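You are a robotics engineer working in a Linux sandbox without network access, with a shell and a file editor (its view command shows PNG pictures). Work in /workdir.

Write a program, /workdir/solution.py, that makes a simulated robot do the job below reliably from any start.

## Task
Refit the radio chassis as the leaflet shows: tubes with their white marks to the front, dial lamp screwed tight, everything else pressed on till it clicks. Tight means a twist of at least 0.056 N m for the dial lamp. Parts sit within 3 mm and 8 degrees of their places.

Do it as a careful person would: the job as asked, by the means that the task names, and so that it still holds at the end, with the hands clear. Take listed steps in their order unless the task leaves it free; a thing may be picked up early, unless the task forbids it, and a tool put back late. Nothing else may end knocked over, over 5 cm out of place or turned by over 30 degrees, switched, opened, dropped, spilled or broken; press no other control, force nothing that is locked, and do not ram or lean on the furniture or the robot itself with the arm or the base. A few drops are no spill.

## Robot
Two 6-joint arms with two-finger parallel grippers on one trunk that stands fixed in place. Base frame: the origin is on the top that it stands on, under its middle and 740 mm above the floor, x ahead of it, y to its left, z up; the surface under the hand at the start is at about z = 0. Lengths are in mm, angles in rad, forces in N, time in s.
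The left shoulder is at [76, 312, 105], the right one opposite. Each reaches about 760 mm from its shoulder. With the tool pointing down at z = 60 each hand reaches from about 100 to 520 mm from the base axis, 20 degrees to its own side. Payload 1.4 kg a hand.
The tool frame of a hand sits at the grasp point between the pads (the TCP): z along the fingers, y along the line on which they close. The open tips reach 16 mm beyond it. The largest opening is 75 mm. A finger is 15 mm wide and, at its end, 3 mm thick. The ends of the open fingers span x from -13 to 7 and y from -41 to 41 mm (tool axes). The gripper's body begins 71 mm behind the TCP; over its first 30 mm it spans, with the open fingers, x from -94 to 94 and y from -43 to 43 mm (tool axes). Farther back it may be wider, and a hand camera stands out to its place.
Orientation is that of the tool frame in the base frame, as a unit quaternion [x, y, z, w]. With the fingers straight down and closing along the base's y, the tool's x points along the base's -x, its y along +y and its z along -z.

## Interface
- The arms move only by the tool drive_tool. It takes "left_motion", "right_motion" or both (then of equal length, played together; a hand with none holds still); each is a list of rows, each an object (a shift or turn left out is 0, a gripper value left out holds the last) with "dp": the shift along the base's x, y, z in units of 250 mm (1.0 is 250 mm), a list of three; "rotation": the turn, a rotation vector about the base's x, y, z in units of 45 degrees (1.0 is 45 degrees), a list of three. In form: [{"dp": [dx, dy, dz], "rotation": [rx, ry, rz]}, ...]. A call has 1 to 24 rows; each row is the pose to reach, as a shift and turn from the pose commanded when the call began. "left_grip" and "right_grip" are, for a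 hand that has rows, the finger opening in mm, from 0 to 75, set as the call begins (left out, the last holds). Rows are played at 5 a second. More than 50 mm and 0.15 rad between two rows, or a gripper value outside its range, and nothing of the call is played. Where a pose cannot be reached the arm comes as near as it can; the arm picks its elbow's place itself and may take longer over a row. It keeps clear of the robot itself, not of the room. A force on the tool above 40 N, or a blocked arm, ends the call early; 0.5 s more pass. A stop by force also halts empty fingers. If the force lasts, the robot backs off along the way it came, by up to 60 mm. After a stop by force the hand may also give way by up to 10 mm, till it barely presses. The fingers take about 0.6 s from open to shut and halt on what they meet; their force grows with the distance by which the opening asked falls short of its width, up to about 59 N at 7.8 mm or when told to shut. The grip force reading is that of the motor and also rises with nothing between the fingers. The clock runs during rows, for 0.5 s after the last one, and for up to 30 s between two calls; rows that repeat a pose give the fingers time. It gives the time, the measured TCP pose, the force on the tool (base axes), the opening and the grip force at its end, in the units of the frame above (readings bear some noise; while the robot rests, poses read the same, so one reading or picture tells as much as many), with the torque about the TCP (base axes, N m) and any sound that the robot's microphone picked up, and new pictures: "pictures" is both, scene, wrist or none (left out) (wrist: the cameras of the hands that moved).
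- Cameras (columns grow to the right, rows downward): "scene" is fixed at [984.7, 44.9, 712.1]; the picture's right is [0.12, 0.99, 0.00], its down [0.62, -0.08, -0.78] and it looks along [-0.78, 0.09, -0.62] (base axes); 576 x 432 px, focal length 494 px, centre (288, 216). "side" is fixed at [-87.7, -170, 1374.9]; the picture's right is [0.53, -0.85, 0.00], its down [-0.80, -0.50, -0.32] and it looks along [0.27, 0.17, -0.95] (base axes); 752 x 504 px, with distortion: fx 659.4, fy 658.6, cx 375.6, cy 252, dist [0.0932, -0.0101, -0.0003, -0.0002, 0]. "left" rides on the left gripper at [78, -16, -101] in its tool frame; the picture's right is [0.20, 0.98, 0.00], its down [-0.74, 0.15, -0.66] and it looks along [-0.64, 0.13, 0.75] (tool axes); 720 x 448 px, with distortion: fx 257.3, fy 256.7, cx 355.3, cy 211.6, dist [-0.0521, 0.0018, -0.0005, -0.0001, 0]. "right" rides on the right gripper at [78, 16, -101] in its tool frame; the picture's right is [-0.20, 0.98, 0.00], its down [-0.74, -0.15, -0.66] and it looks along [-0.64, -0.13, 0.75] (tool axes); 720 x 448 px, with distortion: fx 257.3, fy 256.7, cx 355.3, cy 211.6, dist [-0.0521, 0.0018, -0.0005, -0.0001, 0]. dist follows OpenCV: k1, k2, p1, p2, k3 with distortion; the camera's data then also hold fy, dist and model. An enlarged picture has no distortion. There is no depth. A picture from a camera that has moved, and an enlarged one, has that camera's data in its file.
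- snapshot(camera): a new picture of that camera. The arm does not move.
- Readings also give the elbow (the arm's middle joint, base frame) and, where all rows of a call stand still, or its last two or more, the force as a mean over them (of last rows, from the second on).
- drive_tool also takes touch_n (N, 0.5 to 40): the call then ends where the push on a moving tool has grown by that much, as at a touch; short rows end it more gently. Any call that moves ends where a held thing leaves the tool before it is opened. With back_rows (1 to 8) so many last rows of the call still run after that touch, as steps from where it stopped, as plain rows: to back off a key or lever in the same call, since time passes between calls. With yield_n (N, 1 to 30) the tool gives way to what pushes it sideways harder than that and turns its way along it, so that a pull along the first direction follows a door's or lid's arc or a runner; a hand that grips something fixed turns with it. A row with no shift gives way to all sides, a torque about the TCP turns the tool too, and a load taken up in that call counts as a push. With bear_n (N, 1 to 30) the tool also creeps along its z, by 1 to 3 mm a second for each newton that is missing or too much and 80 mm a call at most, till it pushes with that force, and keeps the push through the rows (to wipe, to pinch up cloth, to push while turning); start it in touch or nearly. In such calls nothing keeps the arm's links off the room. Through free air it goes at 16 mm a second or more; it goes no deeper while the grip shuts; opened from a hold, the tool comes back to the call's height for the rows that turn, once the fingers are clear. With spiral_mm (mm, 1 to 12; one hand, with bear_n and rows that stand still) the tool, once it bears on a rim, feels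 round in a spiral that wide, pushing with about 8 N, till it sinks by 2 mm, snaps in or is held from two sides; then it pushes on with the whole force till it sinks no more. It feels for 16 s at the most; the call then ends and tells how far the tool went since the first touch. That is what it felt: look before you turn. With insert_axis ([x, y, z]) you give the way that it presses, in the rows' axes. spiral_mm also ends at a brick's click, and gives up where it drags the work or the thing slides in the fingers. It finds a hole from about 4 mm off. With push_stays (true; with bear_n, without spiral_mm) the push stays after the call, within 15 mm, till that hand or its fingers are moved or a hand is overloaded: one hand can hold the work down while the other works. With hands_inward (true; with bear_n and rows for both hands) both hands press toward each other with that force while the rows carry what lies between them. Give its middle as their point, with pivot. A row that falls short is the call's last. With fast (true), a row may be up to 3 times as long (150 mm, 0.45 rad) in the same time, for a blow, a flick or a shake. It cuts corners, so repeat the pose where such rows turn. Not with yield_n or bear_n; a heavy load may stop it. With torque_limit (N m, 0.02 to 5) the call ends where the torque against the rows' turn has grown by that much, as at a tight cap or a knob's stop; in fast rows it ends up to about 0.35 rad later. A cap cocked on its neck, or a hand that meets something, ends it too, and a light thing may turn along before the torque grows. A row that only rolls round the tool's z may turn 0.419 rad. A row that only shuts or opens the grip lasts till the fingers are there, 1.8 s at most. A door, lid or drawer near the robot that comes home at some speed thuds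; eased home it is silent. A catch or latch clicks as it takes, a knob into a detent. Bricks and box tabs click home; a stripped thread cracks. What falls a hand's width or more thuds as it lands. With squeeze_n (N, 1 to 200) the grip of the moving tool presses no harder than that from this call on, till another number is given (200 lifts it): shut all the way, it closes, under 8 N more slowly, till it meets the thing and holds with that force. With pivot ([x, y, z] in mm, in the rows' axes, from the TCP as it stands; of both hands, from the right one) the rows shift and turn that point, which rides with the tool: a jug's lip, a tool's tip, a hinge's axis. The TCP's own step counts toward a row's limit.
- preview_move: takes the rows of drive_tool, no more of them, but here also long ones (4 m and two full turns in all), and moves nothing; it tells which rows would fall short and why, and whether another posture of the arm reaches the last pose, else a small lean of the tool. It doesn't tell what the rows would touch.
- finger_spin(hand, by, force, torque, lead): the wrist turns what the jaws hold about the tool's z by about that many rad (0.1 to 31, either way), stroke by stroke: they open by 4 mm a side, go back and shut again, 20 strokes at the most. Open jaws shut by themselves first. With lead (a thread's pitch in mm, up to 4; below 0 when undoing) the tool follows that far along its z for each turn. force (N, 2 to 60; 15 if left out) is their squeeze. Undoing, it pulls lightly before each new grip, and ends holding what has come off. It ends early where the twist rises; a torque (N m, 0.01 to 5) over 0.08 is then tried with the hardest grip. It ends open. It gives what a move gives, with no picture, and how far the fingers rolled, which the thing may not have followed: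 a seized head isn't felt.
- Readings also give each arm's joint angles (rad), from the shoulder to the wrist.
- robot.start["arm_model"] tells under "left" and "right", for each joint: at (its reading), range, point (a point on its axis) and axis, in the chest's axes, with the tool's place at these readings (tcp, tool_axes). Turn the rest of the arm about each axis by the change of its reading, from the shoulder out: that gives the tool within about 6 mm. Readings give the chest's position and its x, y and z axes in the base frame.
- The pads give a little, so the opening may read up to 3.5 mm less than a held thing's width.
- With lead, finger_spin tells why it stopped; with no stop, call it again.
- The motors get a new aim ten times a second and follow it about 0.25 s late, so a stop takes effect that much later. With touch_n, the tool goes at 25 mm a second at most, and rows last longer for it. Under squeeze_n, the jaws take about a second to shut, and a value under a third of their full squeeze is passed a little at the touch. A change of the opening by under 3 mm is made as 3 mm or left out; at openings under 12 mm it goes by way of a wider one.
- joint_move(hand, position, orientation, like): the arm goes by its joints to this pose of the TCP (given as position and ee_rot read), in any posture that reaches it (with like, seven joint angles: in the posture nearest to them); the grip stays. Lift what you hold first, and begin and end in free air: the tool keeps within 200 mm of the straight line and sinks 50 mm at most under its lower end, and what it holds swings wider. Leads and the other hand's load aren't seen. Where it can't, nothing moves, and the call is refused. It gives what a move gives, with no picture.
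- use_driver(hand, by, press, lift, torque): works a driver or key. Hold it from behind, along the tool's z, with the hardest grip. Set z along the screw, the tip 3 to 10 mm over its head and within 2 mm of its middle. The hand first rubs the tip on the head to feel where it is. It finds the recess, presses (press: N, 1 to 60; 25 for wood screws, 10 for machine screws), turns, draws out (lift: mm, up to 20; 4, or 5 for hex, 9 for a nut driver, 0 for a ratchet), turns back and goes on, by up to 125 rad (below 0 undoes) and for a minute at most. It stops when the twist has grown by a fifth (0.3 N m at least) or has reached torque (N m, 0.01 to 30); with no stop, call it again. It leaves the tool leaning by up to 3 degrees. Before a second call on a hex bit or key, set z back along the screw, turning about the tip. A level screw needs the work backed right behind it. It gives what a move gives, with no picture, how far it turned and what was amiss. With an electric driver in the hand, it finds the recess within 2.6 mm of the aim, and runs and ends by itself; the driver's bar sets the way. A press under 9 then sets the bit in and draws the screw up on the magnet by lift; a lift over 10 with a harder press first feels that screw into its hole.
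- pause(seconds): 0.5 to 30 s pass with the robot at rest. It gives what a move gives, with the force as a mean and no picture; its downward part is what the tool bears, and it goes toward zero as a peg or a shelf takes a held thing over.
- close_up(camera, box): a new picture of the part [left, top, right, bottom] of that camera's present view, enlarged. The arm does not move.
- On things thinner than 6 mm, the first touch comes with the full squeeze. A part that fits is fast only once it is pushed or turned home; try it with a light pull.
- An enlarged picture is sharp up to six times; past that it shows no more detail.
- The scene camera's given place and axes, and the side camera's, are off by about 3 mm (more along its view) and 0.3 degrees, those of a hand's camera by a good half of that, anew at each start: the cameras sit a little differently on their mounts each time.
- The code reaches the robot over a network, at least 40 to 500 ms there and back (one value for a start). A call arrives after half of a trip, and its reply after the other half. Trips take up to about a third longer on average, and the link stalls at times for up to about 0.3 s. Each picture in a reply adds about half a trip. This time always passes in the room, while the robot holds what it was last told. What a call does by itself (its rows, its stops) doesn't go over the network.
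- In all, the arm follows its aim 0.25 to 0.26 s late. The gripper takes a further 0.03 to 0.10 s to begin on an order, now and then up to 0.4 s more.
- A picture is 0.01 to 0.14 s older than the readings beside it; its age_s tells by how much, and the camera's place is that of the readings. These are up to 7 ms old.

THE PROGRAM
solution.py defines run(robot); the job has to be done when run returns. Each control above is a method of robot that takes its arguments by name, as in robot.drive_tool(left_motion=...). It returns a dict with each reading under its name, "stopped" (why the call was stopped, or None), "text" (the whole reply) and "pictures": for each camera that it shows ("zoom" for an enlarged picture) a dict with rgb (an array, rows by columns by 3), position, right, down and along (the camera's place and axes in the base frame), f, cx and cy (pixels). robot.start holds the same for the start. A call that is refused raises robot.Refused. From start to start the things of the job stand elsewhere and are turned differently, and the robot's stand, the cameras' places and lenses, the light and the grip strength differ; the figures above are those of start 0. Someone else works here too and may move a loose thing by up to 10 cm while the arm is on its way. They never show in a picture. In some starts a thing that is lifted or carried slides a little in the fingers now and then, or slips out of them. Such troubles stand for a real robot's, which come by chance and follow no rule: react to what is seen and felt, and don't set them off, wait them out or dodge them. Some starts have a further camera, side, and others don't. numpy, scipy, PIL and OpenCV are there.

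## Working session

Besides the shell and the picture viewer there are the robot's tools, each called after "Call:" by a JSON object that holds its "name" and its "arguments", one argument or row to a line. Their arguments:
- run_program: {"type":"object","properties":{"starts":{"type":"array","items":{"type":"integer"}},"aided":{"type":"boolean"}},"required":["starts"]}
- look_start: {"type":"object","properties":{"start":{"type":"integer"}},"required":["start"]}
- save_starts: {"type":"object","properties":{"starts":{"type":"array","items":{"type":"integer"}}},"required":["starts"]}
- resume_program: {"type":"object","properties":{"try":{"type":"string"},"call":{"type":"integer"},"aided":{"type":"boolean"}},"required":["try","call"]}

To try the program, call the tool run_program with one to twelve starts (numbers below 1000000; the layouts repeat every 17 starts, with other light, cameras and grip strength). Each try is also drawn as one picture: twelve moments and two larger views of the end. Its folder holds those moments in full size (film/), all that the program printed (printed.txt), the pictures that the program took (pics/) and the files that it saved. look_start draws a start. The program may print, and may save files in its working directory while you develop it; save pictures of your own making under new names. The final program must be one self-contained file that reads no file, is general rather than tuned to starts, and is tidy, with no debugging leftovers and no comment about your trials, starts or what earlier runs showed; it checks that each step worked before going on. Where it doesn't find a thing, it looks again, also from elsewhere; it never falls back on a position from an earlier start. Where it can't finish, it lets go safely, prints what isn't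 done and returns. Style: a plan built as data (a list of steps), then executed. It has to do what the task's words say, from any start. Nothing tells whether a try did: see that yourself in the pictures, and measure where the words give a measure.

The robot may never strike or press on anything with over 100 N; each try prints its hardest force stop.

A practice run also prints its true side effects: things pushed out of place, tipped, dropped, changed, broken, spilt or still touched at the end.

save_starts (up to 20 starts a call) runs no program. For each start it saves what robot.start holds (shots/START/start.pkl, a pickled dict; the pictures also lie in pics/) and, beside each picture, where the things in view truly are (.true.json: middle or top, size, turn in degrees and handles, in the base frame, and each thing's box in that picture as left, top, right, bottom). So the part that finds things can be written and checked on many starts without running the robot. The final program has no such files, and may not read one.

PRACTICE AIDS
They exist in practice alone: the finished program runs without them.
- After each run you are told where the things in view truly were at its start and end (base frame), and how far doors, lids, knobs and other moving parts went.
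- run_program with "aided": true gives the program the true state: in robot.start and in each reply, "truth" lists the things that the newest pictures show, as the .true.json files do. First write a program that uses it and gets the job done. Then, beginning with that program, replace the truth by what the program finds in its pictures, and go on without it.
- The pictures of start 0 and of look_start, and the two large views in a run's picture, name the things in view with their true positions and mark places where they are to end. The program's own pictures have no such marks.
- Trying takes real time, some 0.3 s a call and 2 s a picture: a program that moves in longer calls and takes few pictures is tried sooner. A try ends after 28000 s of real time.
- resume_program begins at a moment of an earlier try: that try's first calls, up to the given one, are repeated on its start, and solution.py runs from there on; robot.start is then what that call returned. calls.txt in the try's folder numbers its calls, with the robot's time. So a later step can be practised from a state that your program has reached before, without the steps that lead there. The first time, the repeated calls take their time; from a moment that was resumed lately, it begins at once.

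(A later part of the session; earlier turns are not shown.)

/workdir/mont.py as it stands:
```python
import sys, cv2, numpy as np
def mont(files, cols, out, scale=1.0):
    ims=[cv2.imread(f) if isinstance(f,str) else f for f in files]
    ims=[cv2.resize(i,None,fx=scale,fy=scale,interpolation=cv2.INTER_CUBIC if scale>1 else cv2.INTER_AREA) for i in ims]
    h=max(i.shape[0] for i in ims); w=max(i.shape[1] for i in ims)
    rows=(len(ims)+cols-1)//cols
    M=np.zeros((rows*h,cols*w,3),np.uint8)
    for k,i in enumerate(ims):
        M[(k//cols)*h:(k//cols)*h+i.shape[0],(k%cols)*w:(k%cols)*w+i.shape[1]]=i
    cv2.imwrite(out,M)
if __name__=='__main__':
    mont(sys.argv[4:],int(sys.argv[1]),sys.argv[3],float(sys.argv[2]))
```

```bash
cd /workdir && grep -v " look \|  fit \|^left_\|^right_\|^chest" runs/014_start13/log.txt | cut -c1-420; grep -v " look " runs/014_start2/log.txt | cut -c1-170; python3 mont.py 4 0.6 v/a.png runs/014_start13/z0.png runs/014_start13/z1.png runs/014_start13/z2_0.png runs/014_start13/z2_2.png runs/014_start2/z65.png runs/014_start2/y65.png runs/014_start2/z-75.png runs/014_start2/y-75.png
```

```text
no viewpoint left [150. 180.   0.]
PLAN lamp (-12, 85) left  h25 pitch   -0 -> SEAT [340. 115.  55.] lean 0 cost 0.4  q [-10. -12.  43. -32.   0.  82.] | [ -26.   11.   10.  -22.    0. -100.]
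  23 lifted   [-76.4 194.8  -5.9] [  -0.1   -0.  -164.9] F [ 0.6  0.3 -1.8] w 15.6 | truth-est (array([-0.6,  0.1,  0.4]), 70.0, 4, -89.0)
  26 gate     [-2.2 -0.5 31.1] [-0.2  0.5 -0.7] F [-3.7  2.7 -1.8] w 15.5 | truth-est (array([ 0.1, -0.5,  0.4]), 107.0, 3, 75.0)
miss 0.5019645631789219
  33 hover    [ 0.9 -0.3 15.5] [-0.3  0.1  0.4] F [ 0.8 -0.8  0.7] w 15.5 | truth-est (array([1.1, 0.2, 0. ]), 91.0, 2, 76.0)
   [34 t45 close_up] 2.19 times; it has an f, cx and cy of its own
  35 sunk     [-0.1  0.9  7.1] [0.4 1.6 0.3] F [-1.8  0.9 -0.5] w 15.5 | truth-est (array([ 0.5, -0.8,  0.4]), 83.0, 4, 76.0)
  36 F3       [-1.7  0.8  4.2] [-0.   0.9  0.3] F [ 2.6 -1.1  7.8] w 15.3 | truth-est (array([ 1.3, -0.8,  0.3]), 80.0, 0, 76.0)
  37 seen     [-0.7  0.8  4.2] [-0.3  0.8  0.3] F [ 2.6 -1.1  7.8] w 15.3 | truth-est (array([ 0.4, -0.9,  0.3]), 80.0, 0, 76.0)
   [38 t48 close_up] 2.19 times; it has an f, cx and cy of its own
   [39 t114 finger_spin] fingers rolled: 4.835 | strokes: 4
]
fingers rolled: 4.835
strokes: 4
  40 spun     [1.3 1.1 4.8] [   1.1    1.6 -113.6] F [-1.4  1.  -0.6] w 74.7 | truth-est (array([-1.3, -0.5, -1.3]), 79.0, 0, 159.0)
[339.83 114.93  92.7 ] [-34.89  24.41  -7.9  -16.32  -0.93   5.33]
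   [41 t114 close_up] 2.19 times; it has an f, cx and cy of its own
   [42 t179 finger_spin] fingers rolled: 5.969 | strokes: 7 | stopped: the twist at the wrist rose to the torque asked for
[-0.01, -0.05, 0.03]
fingers rolled: 5.969
strokes: 7
stopped: the twist at the wrist rose to the torque asked for
  43 spun     [ 0.8  0.2 -9.7] [  -0.6    1.2 -100.5] F [-0.8 -0.3  0.2] w 46.1 | truth-est (array([-1.2, -0.1, 11.2]), 77.0, 0, -147.0)
[339.98 114.48  78.19] [-32.49  24.81  -5.2  -19.3    0.62  -5.9 ]
   [44 t179 close_up] 2.19 times; it has an f, cx and cy of its own
   [45 t193 finger_spin] fingers rolled: 0.0 | strokes: 2 | stopped: the twist at the wrist rose to the torque asked for
[-0.01, -0.02, -0.05]
fingers rolled: 0.0
strokes: 2
stopped: the twist at the wrist rose to the torque asked for
  46 spun     [ 0.7  0.6 -9.8] [  -0.3    1.3 -105.2] F [1.4 0.1 0.8] w 26.5 | truth-est (array([-1. , -0.3, 11.3]), 77.0, 0, -148.0)
[339.75 114.78  78.12] [-33.17  24.81  -5.2  -19.3    0.22  -1.89]
   [47 t193 close_up] 2.19 times; it has an f, cx and cy of its own
cpu 2.265006302
no viewpoint left [167.65 291.29   0.  ]
no viewpoint right [ 179.79 -158.99    0.  ]
PLAN knob (-70, 65) left  h12 pitch   20 -> SEAT [298. 204.  62.] lean 0 cost 1.2  q [-81.  44. -24. -37. -14. -47.] | [-18.  -8.  30. -30.  20.  69.]
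      fit knob q0.60 n61 [ 2.8 -0.9  0.2] [-0.  0. -0.]
      fit knob q0.55 n61 [ 1.2  0.9 -0.6] [0. 0. 0.]
      fit knob q0.62 n30 [2.7 0.  0.1] [0. 0. 0.]
  33 lifted   [-120.9 -385.7  -29. ] [ 0.1 -0.2 57. ] F [-0.7  5.3 -1.7] w 26.3 | truth-est (array([-7.2, -0.5,  0. ]), 43.0, 0, 56.0)
      fit knob q0.54 n34 [-0.4  0.5 -0.6] [ 0.4  0.  -0. ]
  35 gate     [-3.1  1.4 31.2] [0.8 0.1 0.3] F [ 2.5 -2.1  0.9] w 26.3 | truth-est (array([-2.1,  0.5,  0.8]), 104.0, 1, 0.0)
      fit knob q0.65 n64 [-0.8  0.2 -0.2] [ 0.7  0.1 -0. ]
miss 0.22395900410802858
  38 hover    [ 0.2 -0.3 14.3] [0.8 0.4 0.2] F [-1.2  0.6  0. ] w 26.3 | truth-est (array([-1.4,  1.2,  0.7]), 87.0, 1, 0.0)
   [39 t70 close_up] 2.19 times; it has an f, cx and cy of its own
  40 sunk     [ 1.3 -1.3  5.7] [1.2 2.  0.1] F [-2.   1.3 -1.4] w 26.3 | truth-est (array([-1.8,  2.3,  1.3]), 79.0, 2, 0.0)
  41 F6       [ 1.7 -0.6  3.7] [0.6 0.1 0. ] F [ 1.6 -0.6  8.4] w 26.3 | truth-est (array([-1.8,  1.5,  0.3]), 76.0, 1, -1.0)
   [42 t76 drive_tool] heard: snap
  42 F12      [ 2.4 -0.5  2.5] [ 0.4 -0.1  0. ] F [ 1.2 -1.8 12.9] w 25.9 | truth-est (array([-2.5,  1.4,  0.5]), 75.0, 0, -1.0)
      fit knob q0.60 n64 [-0.4  0.3  0. ] [ 0.8  0.  -0. ]
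  43 seen     [0.7 0.3 2.7] [ 1.4  0.1 -0. ] F [ 1.2 -1.8 12.9] w 25.9 | truth-est (array([-0.8,  0.7,  0.3]), 75.0, 0, -1.0)
      fit knob q0.60 n61 [-0.7  0.5 -0.2] [0. 0. 0.]
  47 left     [0.1 1.  2.9] [1.3 0.1 0.1] F [-0.3 -0.7 -1.9] w 46.1 | truth-est (array([-0.3,  0. ,  0.1]), 75.0, 0, -1.0)
   [48 t80 close_up] 2.19 times; it has an f, cx and cy of its own
PLAN knob (-70, -5) left  h12 pitch   30 -> SEAT [297. 134.  62.] lean 0 cost 1.8  q [-70.  43. -21. -53.  13.  17.] | [-42. -13.  37. -50. -18. -40.]
      fit knob q0.58 n61 [ 3.1 -0.  -0.4] [0. 0. 0.]
      fit knob q0.50 n54 [-1.5 -1.8  0.1] [-0.  0.  0.]
      fit knob q0.51 n59 [ 1.8 -0.4  0. ] [ 0. -0.  0.]
      fit knob q0.64 n33 [ 1.  -4.   0.3] [-0. -0. -0.]
  57 lifted   [ -53.5 -347.8  -23. ] [  0.4   0.1 -91.9] F [-0.7  0.3 -2.1] w 26.3 | truth-est (array([-7.4,  5.6,  1. ]), 50.0, 0, 177.0)
      fit knob q0.61 n33 [-0.6  0.3 -1.2] [0.  0.2 0. ]
  59 gate     [-1.7 -0.9 29.8] [-0.3  0.5 -0.4] F [ 1.5 -2.3  0.8] w 25.6 | truth-est (array([-4.4, -1.3,  1.2]), 103.0, 1, -91.0)
      fit knob q0.57 n74 [-0.1  0.  -0.3] [0.  0.1 0. ]
miss 0.324206305493761
  65 hover    [-0.2  0.1 13.2] [ 0.3  0.6 -0.2] F [-0.1 -0.1 -0.6] w 25.6 | truth-est (array([-4.8, -0.3,  1.8]), 87.0, 0, -90.0)
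   [66 t102 close_up] 2.19 times; it has an f, cx and cy of its own
  67 sunk     [ 0.8  0.6 12.4] [0.5 0.8 0. ] F [-2.9  3.1  4. ] w 25.6 | truth-est (array([-4.9, -0.7,  1.6]), 86.0, 0, -90.0)
  68 F6       [ 0.4 -0.8 12.1] [-0.6 -0.4 -0.2] F [-1.7  0.1 13.9] w 25.6 | truth-est (array([-4.3,  0.5,  0.9]), 85.0, 1, -90.0)
   [69 t107 drive_tool] heard: snap
  69 F12      [3.  0.7 1.3] [ 0.4 -0.4  0.2] F [ 1.9  0.2 10.1] w 25.6 | truth-est (array([-3.8,  0.1,  1.7]), 75.0, 1, -90.0)
      fit knob q0.53 n73 [-0.5  0.  -0.6] [-0.   0.4  0. ]
  70 seen     [2.6 1.7 1.9] [ 0.6 -0.   0.4] F [ 1.9  0.2 10.1] w 25.6 | truth-est (array([-3.5, -0.8,  1.1]), 75.0, 1, -90.0)
      fit knob q0.61 n61 [-3.6 -2.4 -0.3] [-0.  0. -0.]
  74 left     [0.3 0.2 2.2] [ 0.7 -0.3  0.6] F [ 0.6 -1.5 -1.6] w 46.4 | truth-est (array([-1.2,  0.8,  0.8]), 75.0, 0, -90.0)
   [75 t112 close_up] 2.19 times; it has an f, cx and cy of its own
PLAN knob (-70, -75) right h12 pitch   10 -> SEAT [296.  64.  62.] lean 0 cost 1.1  q [ 10. -12.  46. -36. -13. -95.] | [ 57.  36. -25. -23.  -4.  -6.]
      fit knob q0.52 n59 [ 3.1 -1.8 -0.1] [ 0.  0. -0.]
      fit knob q0.52 n38 [-6.6  0.4 -0. ] [-0.  0.  0.]
      fit knob q0.51 n61 [-0.3 -1.2 -0.3] [ 0.  0. -0.]
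      fit knob q0.51 n32 [1.7 1.1 0.2] [ 0. -0. -0.]
  86 lifted   [ -24.4 -340.8  -15.5] [-0.2 -0.8 41.8] F [-0.7  0.2 -2.1] w 27.4 | truth-est (array([-4.1,  2.6,  1.5]), 58.0, 1, 102.0)
      fit knob q0.49 n34 [ 0.4 -0.   0. ] [ 0. -0. -0.]
  88 gate     [-4.8  2.2 35.1] [0.4 0.3 0.7] F [-2.3 -4.7 -2.8] w 27.4 | truth-est (array([-1.9,  0.6,  0.9]), 108.0, 0, 60.0)
      fit knob q0.51 n68 [ 0.2  0.2 -0.1] [ 0. -0. -0.]
miss 2.9114866524572394
  96 hover    [ 2.9  0.5 14.1] [ 0.3  0.2 -0.3] F [ 0.  -0.1 -0.2] w 27.4 | truth-est (array([-1.7,  0.3,  1.9]), 88.0, 0, 59.0)
   [97 t142 close_up] 2.19 times; it has an f, cx and cy of its own
  98 sunk     [ 3.  -0.5 11. ] [-0.1  0.5 -0.4] F [-2.6 -1.3  1.1] w 27.4 | truth-est (array([-1.8,  1.3,  2. ]), 85.0, 0, 59.0)
   [99 t146 drive_tool] heard: snap
  99 F6       [1.  0.3 2.3] [ 0.   0.5 -0.2] F [1.7 3.5 9.2] w 27.4 | truth-est (array([-1.7,  0.5,  0.7]), 75.0, 0, 59.0)
      fit knob q0.51 n70 [ 0.1  0.2 -0.1] [ 0.1 -0.  -0. ]
  100 seen     [1.  0.1 1.6] [-0.1  0.5 -0.2] F [1.7 3.5 9.2] w 27.4 | truth-est (array([-1.8,  0.6,  1.4]), 75.0, 0, 59.0)
      fit knob q0.52 n61 [-0.1  1.2 -0.2] [-0.  0.  0.]
  104 left     [1.1 0.7 1.1] [-0.2  0.7 -0.2] F [-3.9 -5.9 -2.5] w 46.4 | truth-est (array([-1.9,  0.1,  1.9]), 75.0, 0, 59.0)
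   [105 t151 close_up] 2.19 times; it has an f, cx and cy of its own
cpu 5.424405289
```

View /workdir/v/a.png

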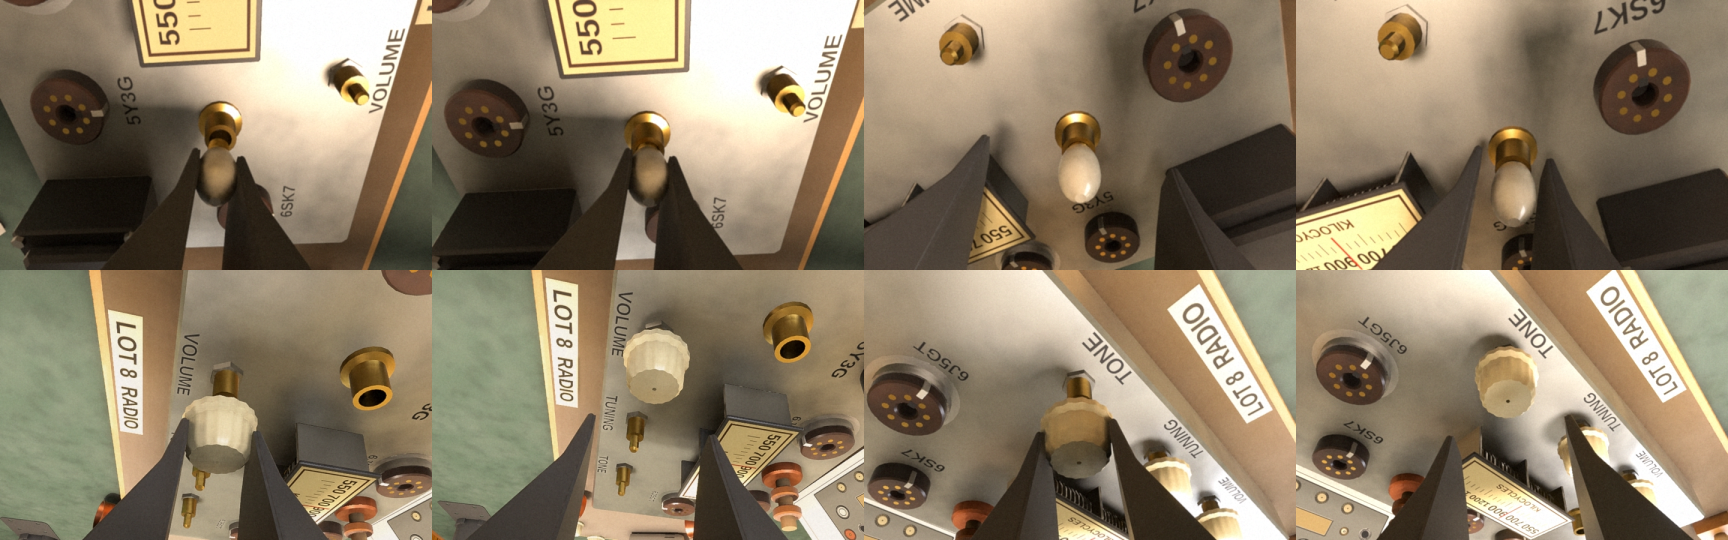

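```bash
cd /workdir; ls; wc -l src/*.py
```

```text
__pycache__
build.py
cal.pkl
core.py
dev.py
dev2.py
dev3.py
lab.py
mont.py
pics
refine.py
runs
shots
solution.py
src
start0
t1.py
t10.py
t11.py
t12.py
t13.py
t2.py
t20.py
t21.py
t22.py
t3.py
t4.py
t5.py
t6.py
t7.py
t8.py
t9.py
truth.py
v
vis.py
   14 src/00_head.py
   93 src/10_geometry.py
  142 src/20_shapes.py
  106 src/25_things.py
  170 src/30_vision.py
  171 src/40_arm.py
  170 src/50_motion.py
   58 src/60_world.py
  143 src/65_plan.py
   54 src/70_sight.py
   74 src/80_job.py
 1195 total
```

```bash
cd /workdir; cat src/00_head.py src/10_geometry.py src/20_shapes.py src/25_things.py
```

```text
"""Refit the radio chassis: dial lamp, five tubes, two coil covers, two shields, three knobs.

Lengths are in mm, angles in rad, forces in N.  Poses are 4 x 4 matrices in the base frame.
"""
from collections import namedtuple
from copy import copy
from functools import lru_cache

import cv2
import numpy as np
from scipy import ndimage
from scipy.spatial.transform import Rotation

DEG = np.pi / 180
# ---------------------------------------------------------------- geometry


def norm(v):
    return np.sqrt(np.einsum("...i,...i->...", v, v))


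def unit(v):
    return v / np.maximum(norm(v), 1e-9)[..., None]


def stack(*columns):
    return np.stack(np.broadcast_arrays(*columns), -1).astype(float)


def shift(x=0, y=0, z=0):
    p = stack(x, y, z)
    pose = np.zeros(p.shape[:-1] + (4, 4)) + np.eye(4)
    pose[..., :3, 3] = p
    return pose


def turn(axis, angle):
    i, j = {"x": (1, 2), "y": (2, 0), "z": (0, 1)}[axis]
    pose = np.zeros(np.shape(angle) + (4, 4)) + np.eye(4)
    pose[..., i, i] = pose[..., j, j] = np.cos(angle)
    pose[..., j, i] = np.sin(angle)
    pose[..., i, j] = -np.sin(angle)
    return pose


def frame(origin, axes):
    pose = shift(*np.moveaxis(np.asarray(origin, float), -1, 0))
    pose[..., :3, :3] = axes
    return pose


def origin(pose):
    return pose[..., :3, 3]


def inverse(pose):
    back = np.swapaxes(pose[..., :3, :3], -1, -2)
    return frame(-(back @ pose[..., :3, 3:])[..., 0], back)


def rotate(pose, vectors):
    return vectors @ np.swapaxes(pose[..., :3, :3], -1, -2)


def apply(pose, points):
    return rotate(pose, points) + (origin(pose)[..., None, :] if pose.ndim > 2 else origin(pose))


def motion(step, about):
    """The pose change given by a shift and a rotation vector about a point."""
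    step = np.asarray(step, float)
    axes = Rotation.from_rotvec(step[..., 3:].reshape(-1, 3)).as_matrix()
    axes = axes.reshape(step.shape[:-1] + (3, 3))
    return frame(step[..., :3] + about - axes @ about, axes)


def difference(a, b):
    """The shift and the rotation vector that carry pose a to pose b."""
    change = b[..., :3, :3] @ np.swapaxes(a[..., :3, :3], -1, -2)
    turned = Rotation.from_matrix(change.reshape(-1, 3, 3)).as_rotvec()
    return np.concatenate([origin(b) - origin(a), turned.reshape(change.shape[:-1])], -1)


def blend(a, b, share):
    return motion(np.multiply.outer(share, difference(a, b)), origin(a)) @ a


def grid(*axes):
    return [values.ravel() for values in np.meshgrid(*axes, indexing="ij")]


def spread(low, high, step):
    """Evenly spaced values, the middles of equal pieces about one step long."""
    count = max(1, int(round(abs(high - low) / step)))
    return low + (np.arange(count) + 0.5) * (high - low) / count


def wrap(angle):
    return (angle + np.pi) % (2 * np.pi) - np.pi


def heading(pose):
    return np.arctan2(pose[..., 1, 0], pose[..., 0, 0])


def lean(pose):
    return np.arccos(np.clip(pose[..., 2, 2], -1, 1))
# ---------------------------------------------------------------- shapes of things

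FAR = 60.0  # distances are exact up to here
UP, DOWN, OUT = 90 * DEG, -90 * DEG, 0.0  # the ways that a face next to a ring may look


class Shape:
    """The solid volume of a rigid thing and the edges that a camera sees of it."""

    def __init__(self):
        self.solids = []
        self.creases = np.zeros((0, 4, 3))  # point, tangent and the normals of both faces
        self.walls = np.zeros((0, 5))  # axis x, axis y, radius, height, slope
        self.low, self.high = np.full(3, np.inf), np.full(3, -np.inf)

    def _solid(self, low, high, distance):
        self.solids.append((np.array(low), np.array(high), distance))
        self.low, self.high = np.minimum(self.low, low), np.maximum(self.high, high)
        self.corners = stack(*grid(*zip(self.low, self.high)))

    def _crease(self, *vectors):
        self.creases = np.vstack([self.creases, np.stack(np.broadcast_arrays(*vectors), 1)])

    def line(self, a, b, faces=((0, 0, 1), (0, 0, 1)), step=5):
        a, b = np.array(a, float), np.array(b, float)
        length = norm(b - a)
        if length > 8:
            along = unit(b - a)
            self._crease(a + np.outer(spread(2, length - 2, step), along), along, *faces)
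        return self

    def rectangle(self, low, high, z, foot=False, step=5):
        corners = [(low[0], low[1], z), (high[0], low[1], z), (high[0], high[1], z), (low[0], high[1], z)]
        for i, side in enumerate([(0, -1, 0), (1, 0, 0), (0, 1, 0), (-1, 0, 0)]):
            self.line(corners[i], corners[(i + 1) % 4], (side, side if foot else (0, 0, 1)), step)
        return self

    def block(self, low, high, top=True, foot=False, step=5, slope=0):
        """A box whose front may slope back."""
        middle, half = np.add(low, high) / 2, np.subtract(high, low) / 2

        def distance(points):
            beyond = np.abs(points - middle) - half
            if slope:
                front = (points[:, 2] * slope + low[0] - points[:, 0]) / np.hypot(1, slope)
                beyond[:, 0] = np.maximum(beyond[:, 0], front)
            return norm(np.maximum(beyond, 0)) + np.minimum(beyond.max(-1), 0)

        self._solid(low, high, distance)
        if top:
            self.rectangle(low, high, high[2], False, step)
        if foot:
            self.rectangle(low, high, low[2], True, step)
        return self

    def lathe(self, profile, rings=(), walls=(), at=(0, 0), step=3):
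        """A body of revolution from (radius, height) corners, with its rings and its outline."""
        radii, heights = np.array(profile, float).T
        widest, bottom, top, cell = radii.max(), heights[0], heights[-1], 0.25
        r, z = np.arange(0, widest + FAR, cell), np.arange(bottom - FAR, top + FAR, cell)
        inside = r[:, None] <= np.interp(z, heights, radii, -1, -1)
        table = np.float32(ndimage.distance_transform_edt(~inside) - ndimage.distance_transform_edt(inside)) * cell

        def distance(points):
            i = np.hypot(points[:, 0] - at[0], points[:, 1] - at[1]) / cell + 0.5
            j = (points[:, 2] - z[0]) / cell + 0.5
            return table[i.astype(int).clip(0, len(r) - 1), j.astype(int).clip(0, len(z) - 1)]

        self._solid((at[0] - widest, at[1] - widest, bottom), (at[0] + widest, at[1] + widest, top), distance)
        for radius, height, *faces in rings:
            a = spread(0, 2 * np.pi, min(step / radius, 0.6))
            c, s = np.cos(a), np.sin(a)
            self._crease(stack(at[0] + radius * c, at[1] + radius * s, height), stack(-s, c, 0),
                         *[stack(c * np.cos(face), s * np.cos(face), np.sin(face)) for face in faces])
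        for (r0, z0), (r1, z1) in zip(profile, profile[1:]):
            if z1 > z0 and any(low <= z0 and z1 <= high for low, high in walls):
                t = spread(0, 1, step / np.hypot(r1 - r0, z1 - z0))
                wall = stack(*at, r0 + t * (r1 - r0), z0 + t * (z1 - z0), (r1 - r0) / (z1 - z0))
                self.walls = np.vstack([self.walls, wall])
        self.profile = radii, heights
        return self

    def skin(self, step):
        """Points on the side of a body of revolution."""
        radii, heights = self.profile
        z, a = grid(np.linspace(0, heights[-1], 2 + int(heights[-1] / step)), spread(0, 2 * np.pi, step / radii.max()))
        r = np.interp(z, heights, radii)
        return stack(r * np.cos(a), r * np.sin(a), z)

    def distance(self, points, reach):
        result = np.full(len(points), float(reach))
        lowest, highest = points.min(0), points.max(0)
        for low, high, distance in self.solids:
            if (lowest < high + reach).all() and (highest > low - reach).all():
                near = within(points, low - reach, high + reach)
                result[near] = np.minimum(result[near], distance(points[near]))
        return result

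    def edges(self, eye, thin=1):
        """Edge points, their tangents and whether they face the eye (or each of many eyes)."""
        eye = eye[..., None, :]
        point, tangent, face_a, face_b = np.moveaxis(self.creases[::thin], 1, 0)
        sight = unit(eye - point)
        facing = [np.maximum((sight * face_a).sum(-1), (sight * face_b).sum(-1)) > 0.05]
        points, tangents = [point + 0 * sight], [tangent + 0 * sight]
        x, y, radius, z, slope = self.walls[::thin].T
        dx, dy = eye[..., 0] - x, eye[..., 1] - y
        grazing = (radius + slope * (eye[..., 2] - z)) / np.maximum(np.hypot(dx, dy), 1e-6)
        for sign in (1, -1):
            a = np.arctan2(dy, dx) + sign * np.arccos(grazing.clip(-1, 1))
            points.append(stack(x + radius * np.cos(a), y + radius * np.sin(a), z))
            tangents.append(stack(slope * np.cos(a), slope * np.sin(a), 1))
            facing.append(np.abs(grazing) < 0.97)
        return np.concatenate(points, -2), np.concatenate(tangents, -2), np.concatenate(facing, -1)


class Body:
    """A shape at a pose."""

    def __init__(self, shape, pose):
        self.shape, self.pose = shape, pose


def within(points, low, high):
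    """The indices of the points inside a box."""
    index = np.flatnonzero(points[:, 2] < high[2])
    for axis in (1, 0, 2):
        column = points[index, axis]
        index = index[(column > low[axis]) & (column < high[axis])]
    return index


def distance_to(bodies, points, reach=FAR):
    """How far the points are from the table and the nearest body, up to reach; negative inside."""
    flat = points.reshape(-1, 3)
    result = np.minimum(flat[:, 2], reach)
    for body in bodies:
        corners = apply(body.pose, body.shape.corners)
        near = within(flat, corners.min(0) - reach, corners.max(0) + reach)
        if len(near):
            result[near] = np.minimum(result[near], body.shape.distance(apply(inverse(body.pose), flat[near]), reach))
    return result.reshape(points.shape[:-1])
# ---------------------------------------------------------------- the radio and its parts
# The frames of the board and the chassis: x to the back, y to the left, z up from the table.

LEAFLET_SLOPE = 0.45
FELT, PLATE, RACK = 9.0, 49.0, 22.0  # heights of the board, the chassis and the tube racks
SOCKETS = {"black": [(-24, 140), (58, -98)], "small": [(-8, -125), (58, 12)], "large": [(58, 72)]}
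LAMP_HOLDER = (-12, 85)
COILS = [(58, -44), (58, -152)]
SHAFTS = [(-70, 65), (-70, -5), (-70, -75)]
RACK_HOLES = {"lamp": [(-75, 280)], "black": [(0, 305), (0, 370)],
              "small": [(75, 240), (75, 305)], "large": [(75, 370)]}


def chassis_shape():
    shape = Shape().block((-95, -180, FELT), (95, 180, PLATE - 0.3), top=False)
    shape.rectangle((-93.2, -178.3), (93.2, 178.3), PLATE, step=8)
    for kind, places in SOCKETS.items():
        foot = [] if kind == "small" else [(16.3, PLATE, OUT, OUT)]
        for at in places:
            shape.lathe([(16.3, PLATE), (16.3, 54), (16.3, 60)],
                        [(16.3, 60, OUT, UP), (4.4, 60.5, UP, UP)] + foot, [(54, 60)], at)
    shape.lathe([(7.2, PLATE), (7.2, 53), (7.2, 67)],
                [(4.7, 67, UP, UP), (11.2, PLATE, OUT, UP)], [(53, 67)], LAMP_HOLDER)
    for at in COILS:
        shape.lathe([(15.6, PLATE), (15.6, 55.8), (5.5, 55.8), (5.5, 68), (10.4, 68), (10.4, 74), (5.5, 74),
                     (5.5, 83), (10.4, 83), (10.4, 89), (5.5, 89), (5.5, 99)],
                    [(15.6, PLATE, OUT, OUT), (15.6, 55.8, OUT, UP), (10.4, 89, OUT, UP), (5.5, 99, OUT, UP)],
                    at=at)
    for at in SHAFTS:
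        shape.lathe([(5.7, PLATE), (5.7, 53), (5.7, 65), (2.9, 65), (2.9, 74)],
                    [(5.7, 65, OUT, UP), (2.9, 74, OUT, UP)], [(53, 74)], at)
    shape.block((-26.2, -55.4, PLATE), (14.4, 45.3, 79.1), step=4)  # dial
    shape.block((29, 115.2, PLATE), (87.5, 173.8, 94), top=False, foot=True)  # transformer
    return shape.block((35, 121, 93), (82, 168, 105), top=False)


def board_shape():
    shape = Shape().block((-130, -420, 0), (130, 420, FELT), top=False)
    shape.rectangle((-130, -420), (130, 420), 8, step=10)
    for x in (-124, 124):  # the felt's long edges
        shape.line((x, -416, 8.6), (x, 416, 8.6), step=10)
    shape.block((-95, 260, 8.6), (-55, 300, 24.7), foot=True)
    shape.block((-25, 275, 8.6), (25, 400, RACK), foot=True)
    return shape.block((50, 210, 8.6), (100, 400, RACK), foot=True)


def leaflet_shape():
    """The leaflet on its stand, from the middle of its lower front edge."""
    shape = Shape().block((0, -210, 0), (193, 210, 265), top=False, slope=LEAFLET_SLOPE)
    top, face = 265 * LEAFLET_SLOPE, unit(np.array([-1, 0, LEAFLET_SLOPE]))
    shape.line((0, -210, 0), (0, 210, 0), (face, face), 12).line((top, -210, 265), (top, 210, 265), step=12)
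    for y in (-210, 210):
        shape.line((0, y, 0), (top, y, 265), (face, -face), 12)
    return shape


def robot_shape(side):
    """What an arm has to keep clear of: the camera mast, its own foot and the other arm at rest."""
    own, other = (60, 300 * side), (60, -300 * side)
    shape = Shape().lathe([(52, 0), (52, 45), (25, 50), (25, 420)])
    shape.lathe([(45, 0), (45, 60), (52, 70), (52, 150)], at=own).lathe([(60, 0), (60, 420)], at=other)
    for x, y in (own, other):
        shape.block((x - 40, y - 100, 0), (x + 40, y + 100, 6), top=False)
    return shape


PINS = [(4, 0), (9.5, 2), (9.5, 11.5)]
GLASS_BASE = PINS + [(15.7, 11.5), (16.1, 33), (14.5, 33)]
GLASS_RINGS = [(15.9, 11.5, OUT, DOWN), (16.1, 32.5, OUT, UP)]

# A part's z axis runs from the end that goes onto the chassis to its top.
PART_SHAPES = {
    "lamp": Shape().lathe(
        [(2, 0), (4.7, 2), (4.7, 12), (6.4, 12), (7.9, 17), (8.5, 23), (8.3, 29), (6.9, 34), (4.5, 38.5), (2, 41)],
        [(6.4, 12, OUT, DOWN)], [(2, 41)], step=2),
    "black": Shape().lathe(
        PINS + [(15.8, 11.5), (15.8, 18), (14.7, 19.5), (14.7, 22), (12.4, 24), (12.4, 60), (10.8, 63.3)],
        [(15.8, 11.5, OUT, DOWN), (16, 18, OUT, UP), (10.8, 63.3, 30 * DEG, UP)], [(11, 18), (24, 64)]),
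    "small": Shape().lathe(
        GLASS_BASE + [(14.5, 70), (13.5, 75.6), (11, 79.8), (6.5, 82.3), (0.5, 83)], GLASS_RINGS, [(11, 83)]),
    "large": Shape().lathe(
        GLASS_BASE + [(15.2, 38), (22, 62), (23, 70), (22.2, 77), (16, 89), (14.6, 93), (14.5, 101), (12.8, 105.5),
                      (8, 109), (0.5, 110)], GLASS_RINGS, [(11, 110)]),
    "cover": Shape().lathe(
        [(18.3, 0), (18.3, 3), (17.6, 4), (17.6, 55), (16.8, 58), (14, 60), (3, 60), (3, 62)],
        [(18.3, 0, OUT, DOWN), (16.8, 58, OUT, UP), (3, 61, OUT, UP)], [(0, 58)]),
    "shield": Shape().lathe(
        [(19.2, 0), (19.2, 10), (19.8, 11), (19.8, 81), (17.5, 89)],
        [(19.2, 0, OUT, DOWN), (17.5, 89, 15 * DEG, UP), (11, 89, UP, UP)], [(0, 89)]),
    "knob": Shape().lathe(
        [(15, 0), (15, 4), (13.4, 5), (13, 18), (12, 20)],
        [(15, 0, OUT, DOWN), (12.3, 19.6, OUT, UP)], [(0, 18)], step=2.5),
}

# holds: the height on the part's axis that is gripped, how far beyond the TCP it lies, the width there.
# A part meets what it goes over with its lower end at the height entry, its guide at rim, and ends at seat.
Kind = namedtuple("Kind", "name holds entry rim seat keyed")
KINDS = {
    "lamp": Kind("dial lamp", [(25, 6, 17), (25, 11, 17)], 67, 67, 55, False),
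    "black": Kind("black tube", [(48, 0, 25), (54, 4, 25)], 60.5, 60.5, 49, True),
    "small": Kind("small glass tube", [(54, 0, 29), (62, 2, 29)], 60.5, 60.5, 49, True),
    "large": Kind("large glass tube", [(70, 0, 46), (97, 8, 29)], 60.5, 60.5, 49, True),
    "cover": Kind("coil cover", [(42, 4, 35), (50, 6, 35)], 99, 56, 49, False),
    "shield": Kind("tube shield", [(58, 3, 39.5), (72, 5, 39.5)], 132, 60, 49, False),
    "knob": Kind("knob", [(12, 6, 26.5), (12, 10, 26.5)], 74, 74, 62, False),
}
```

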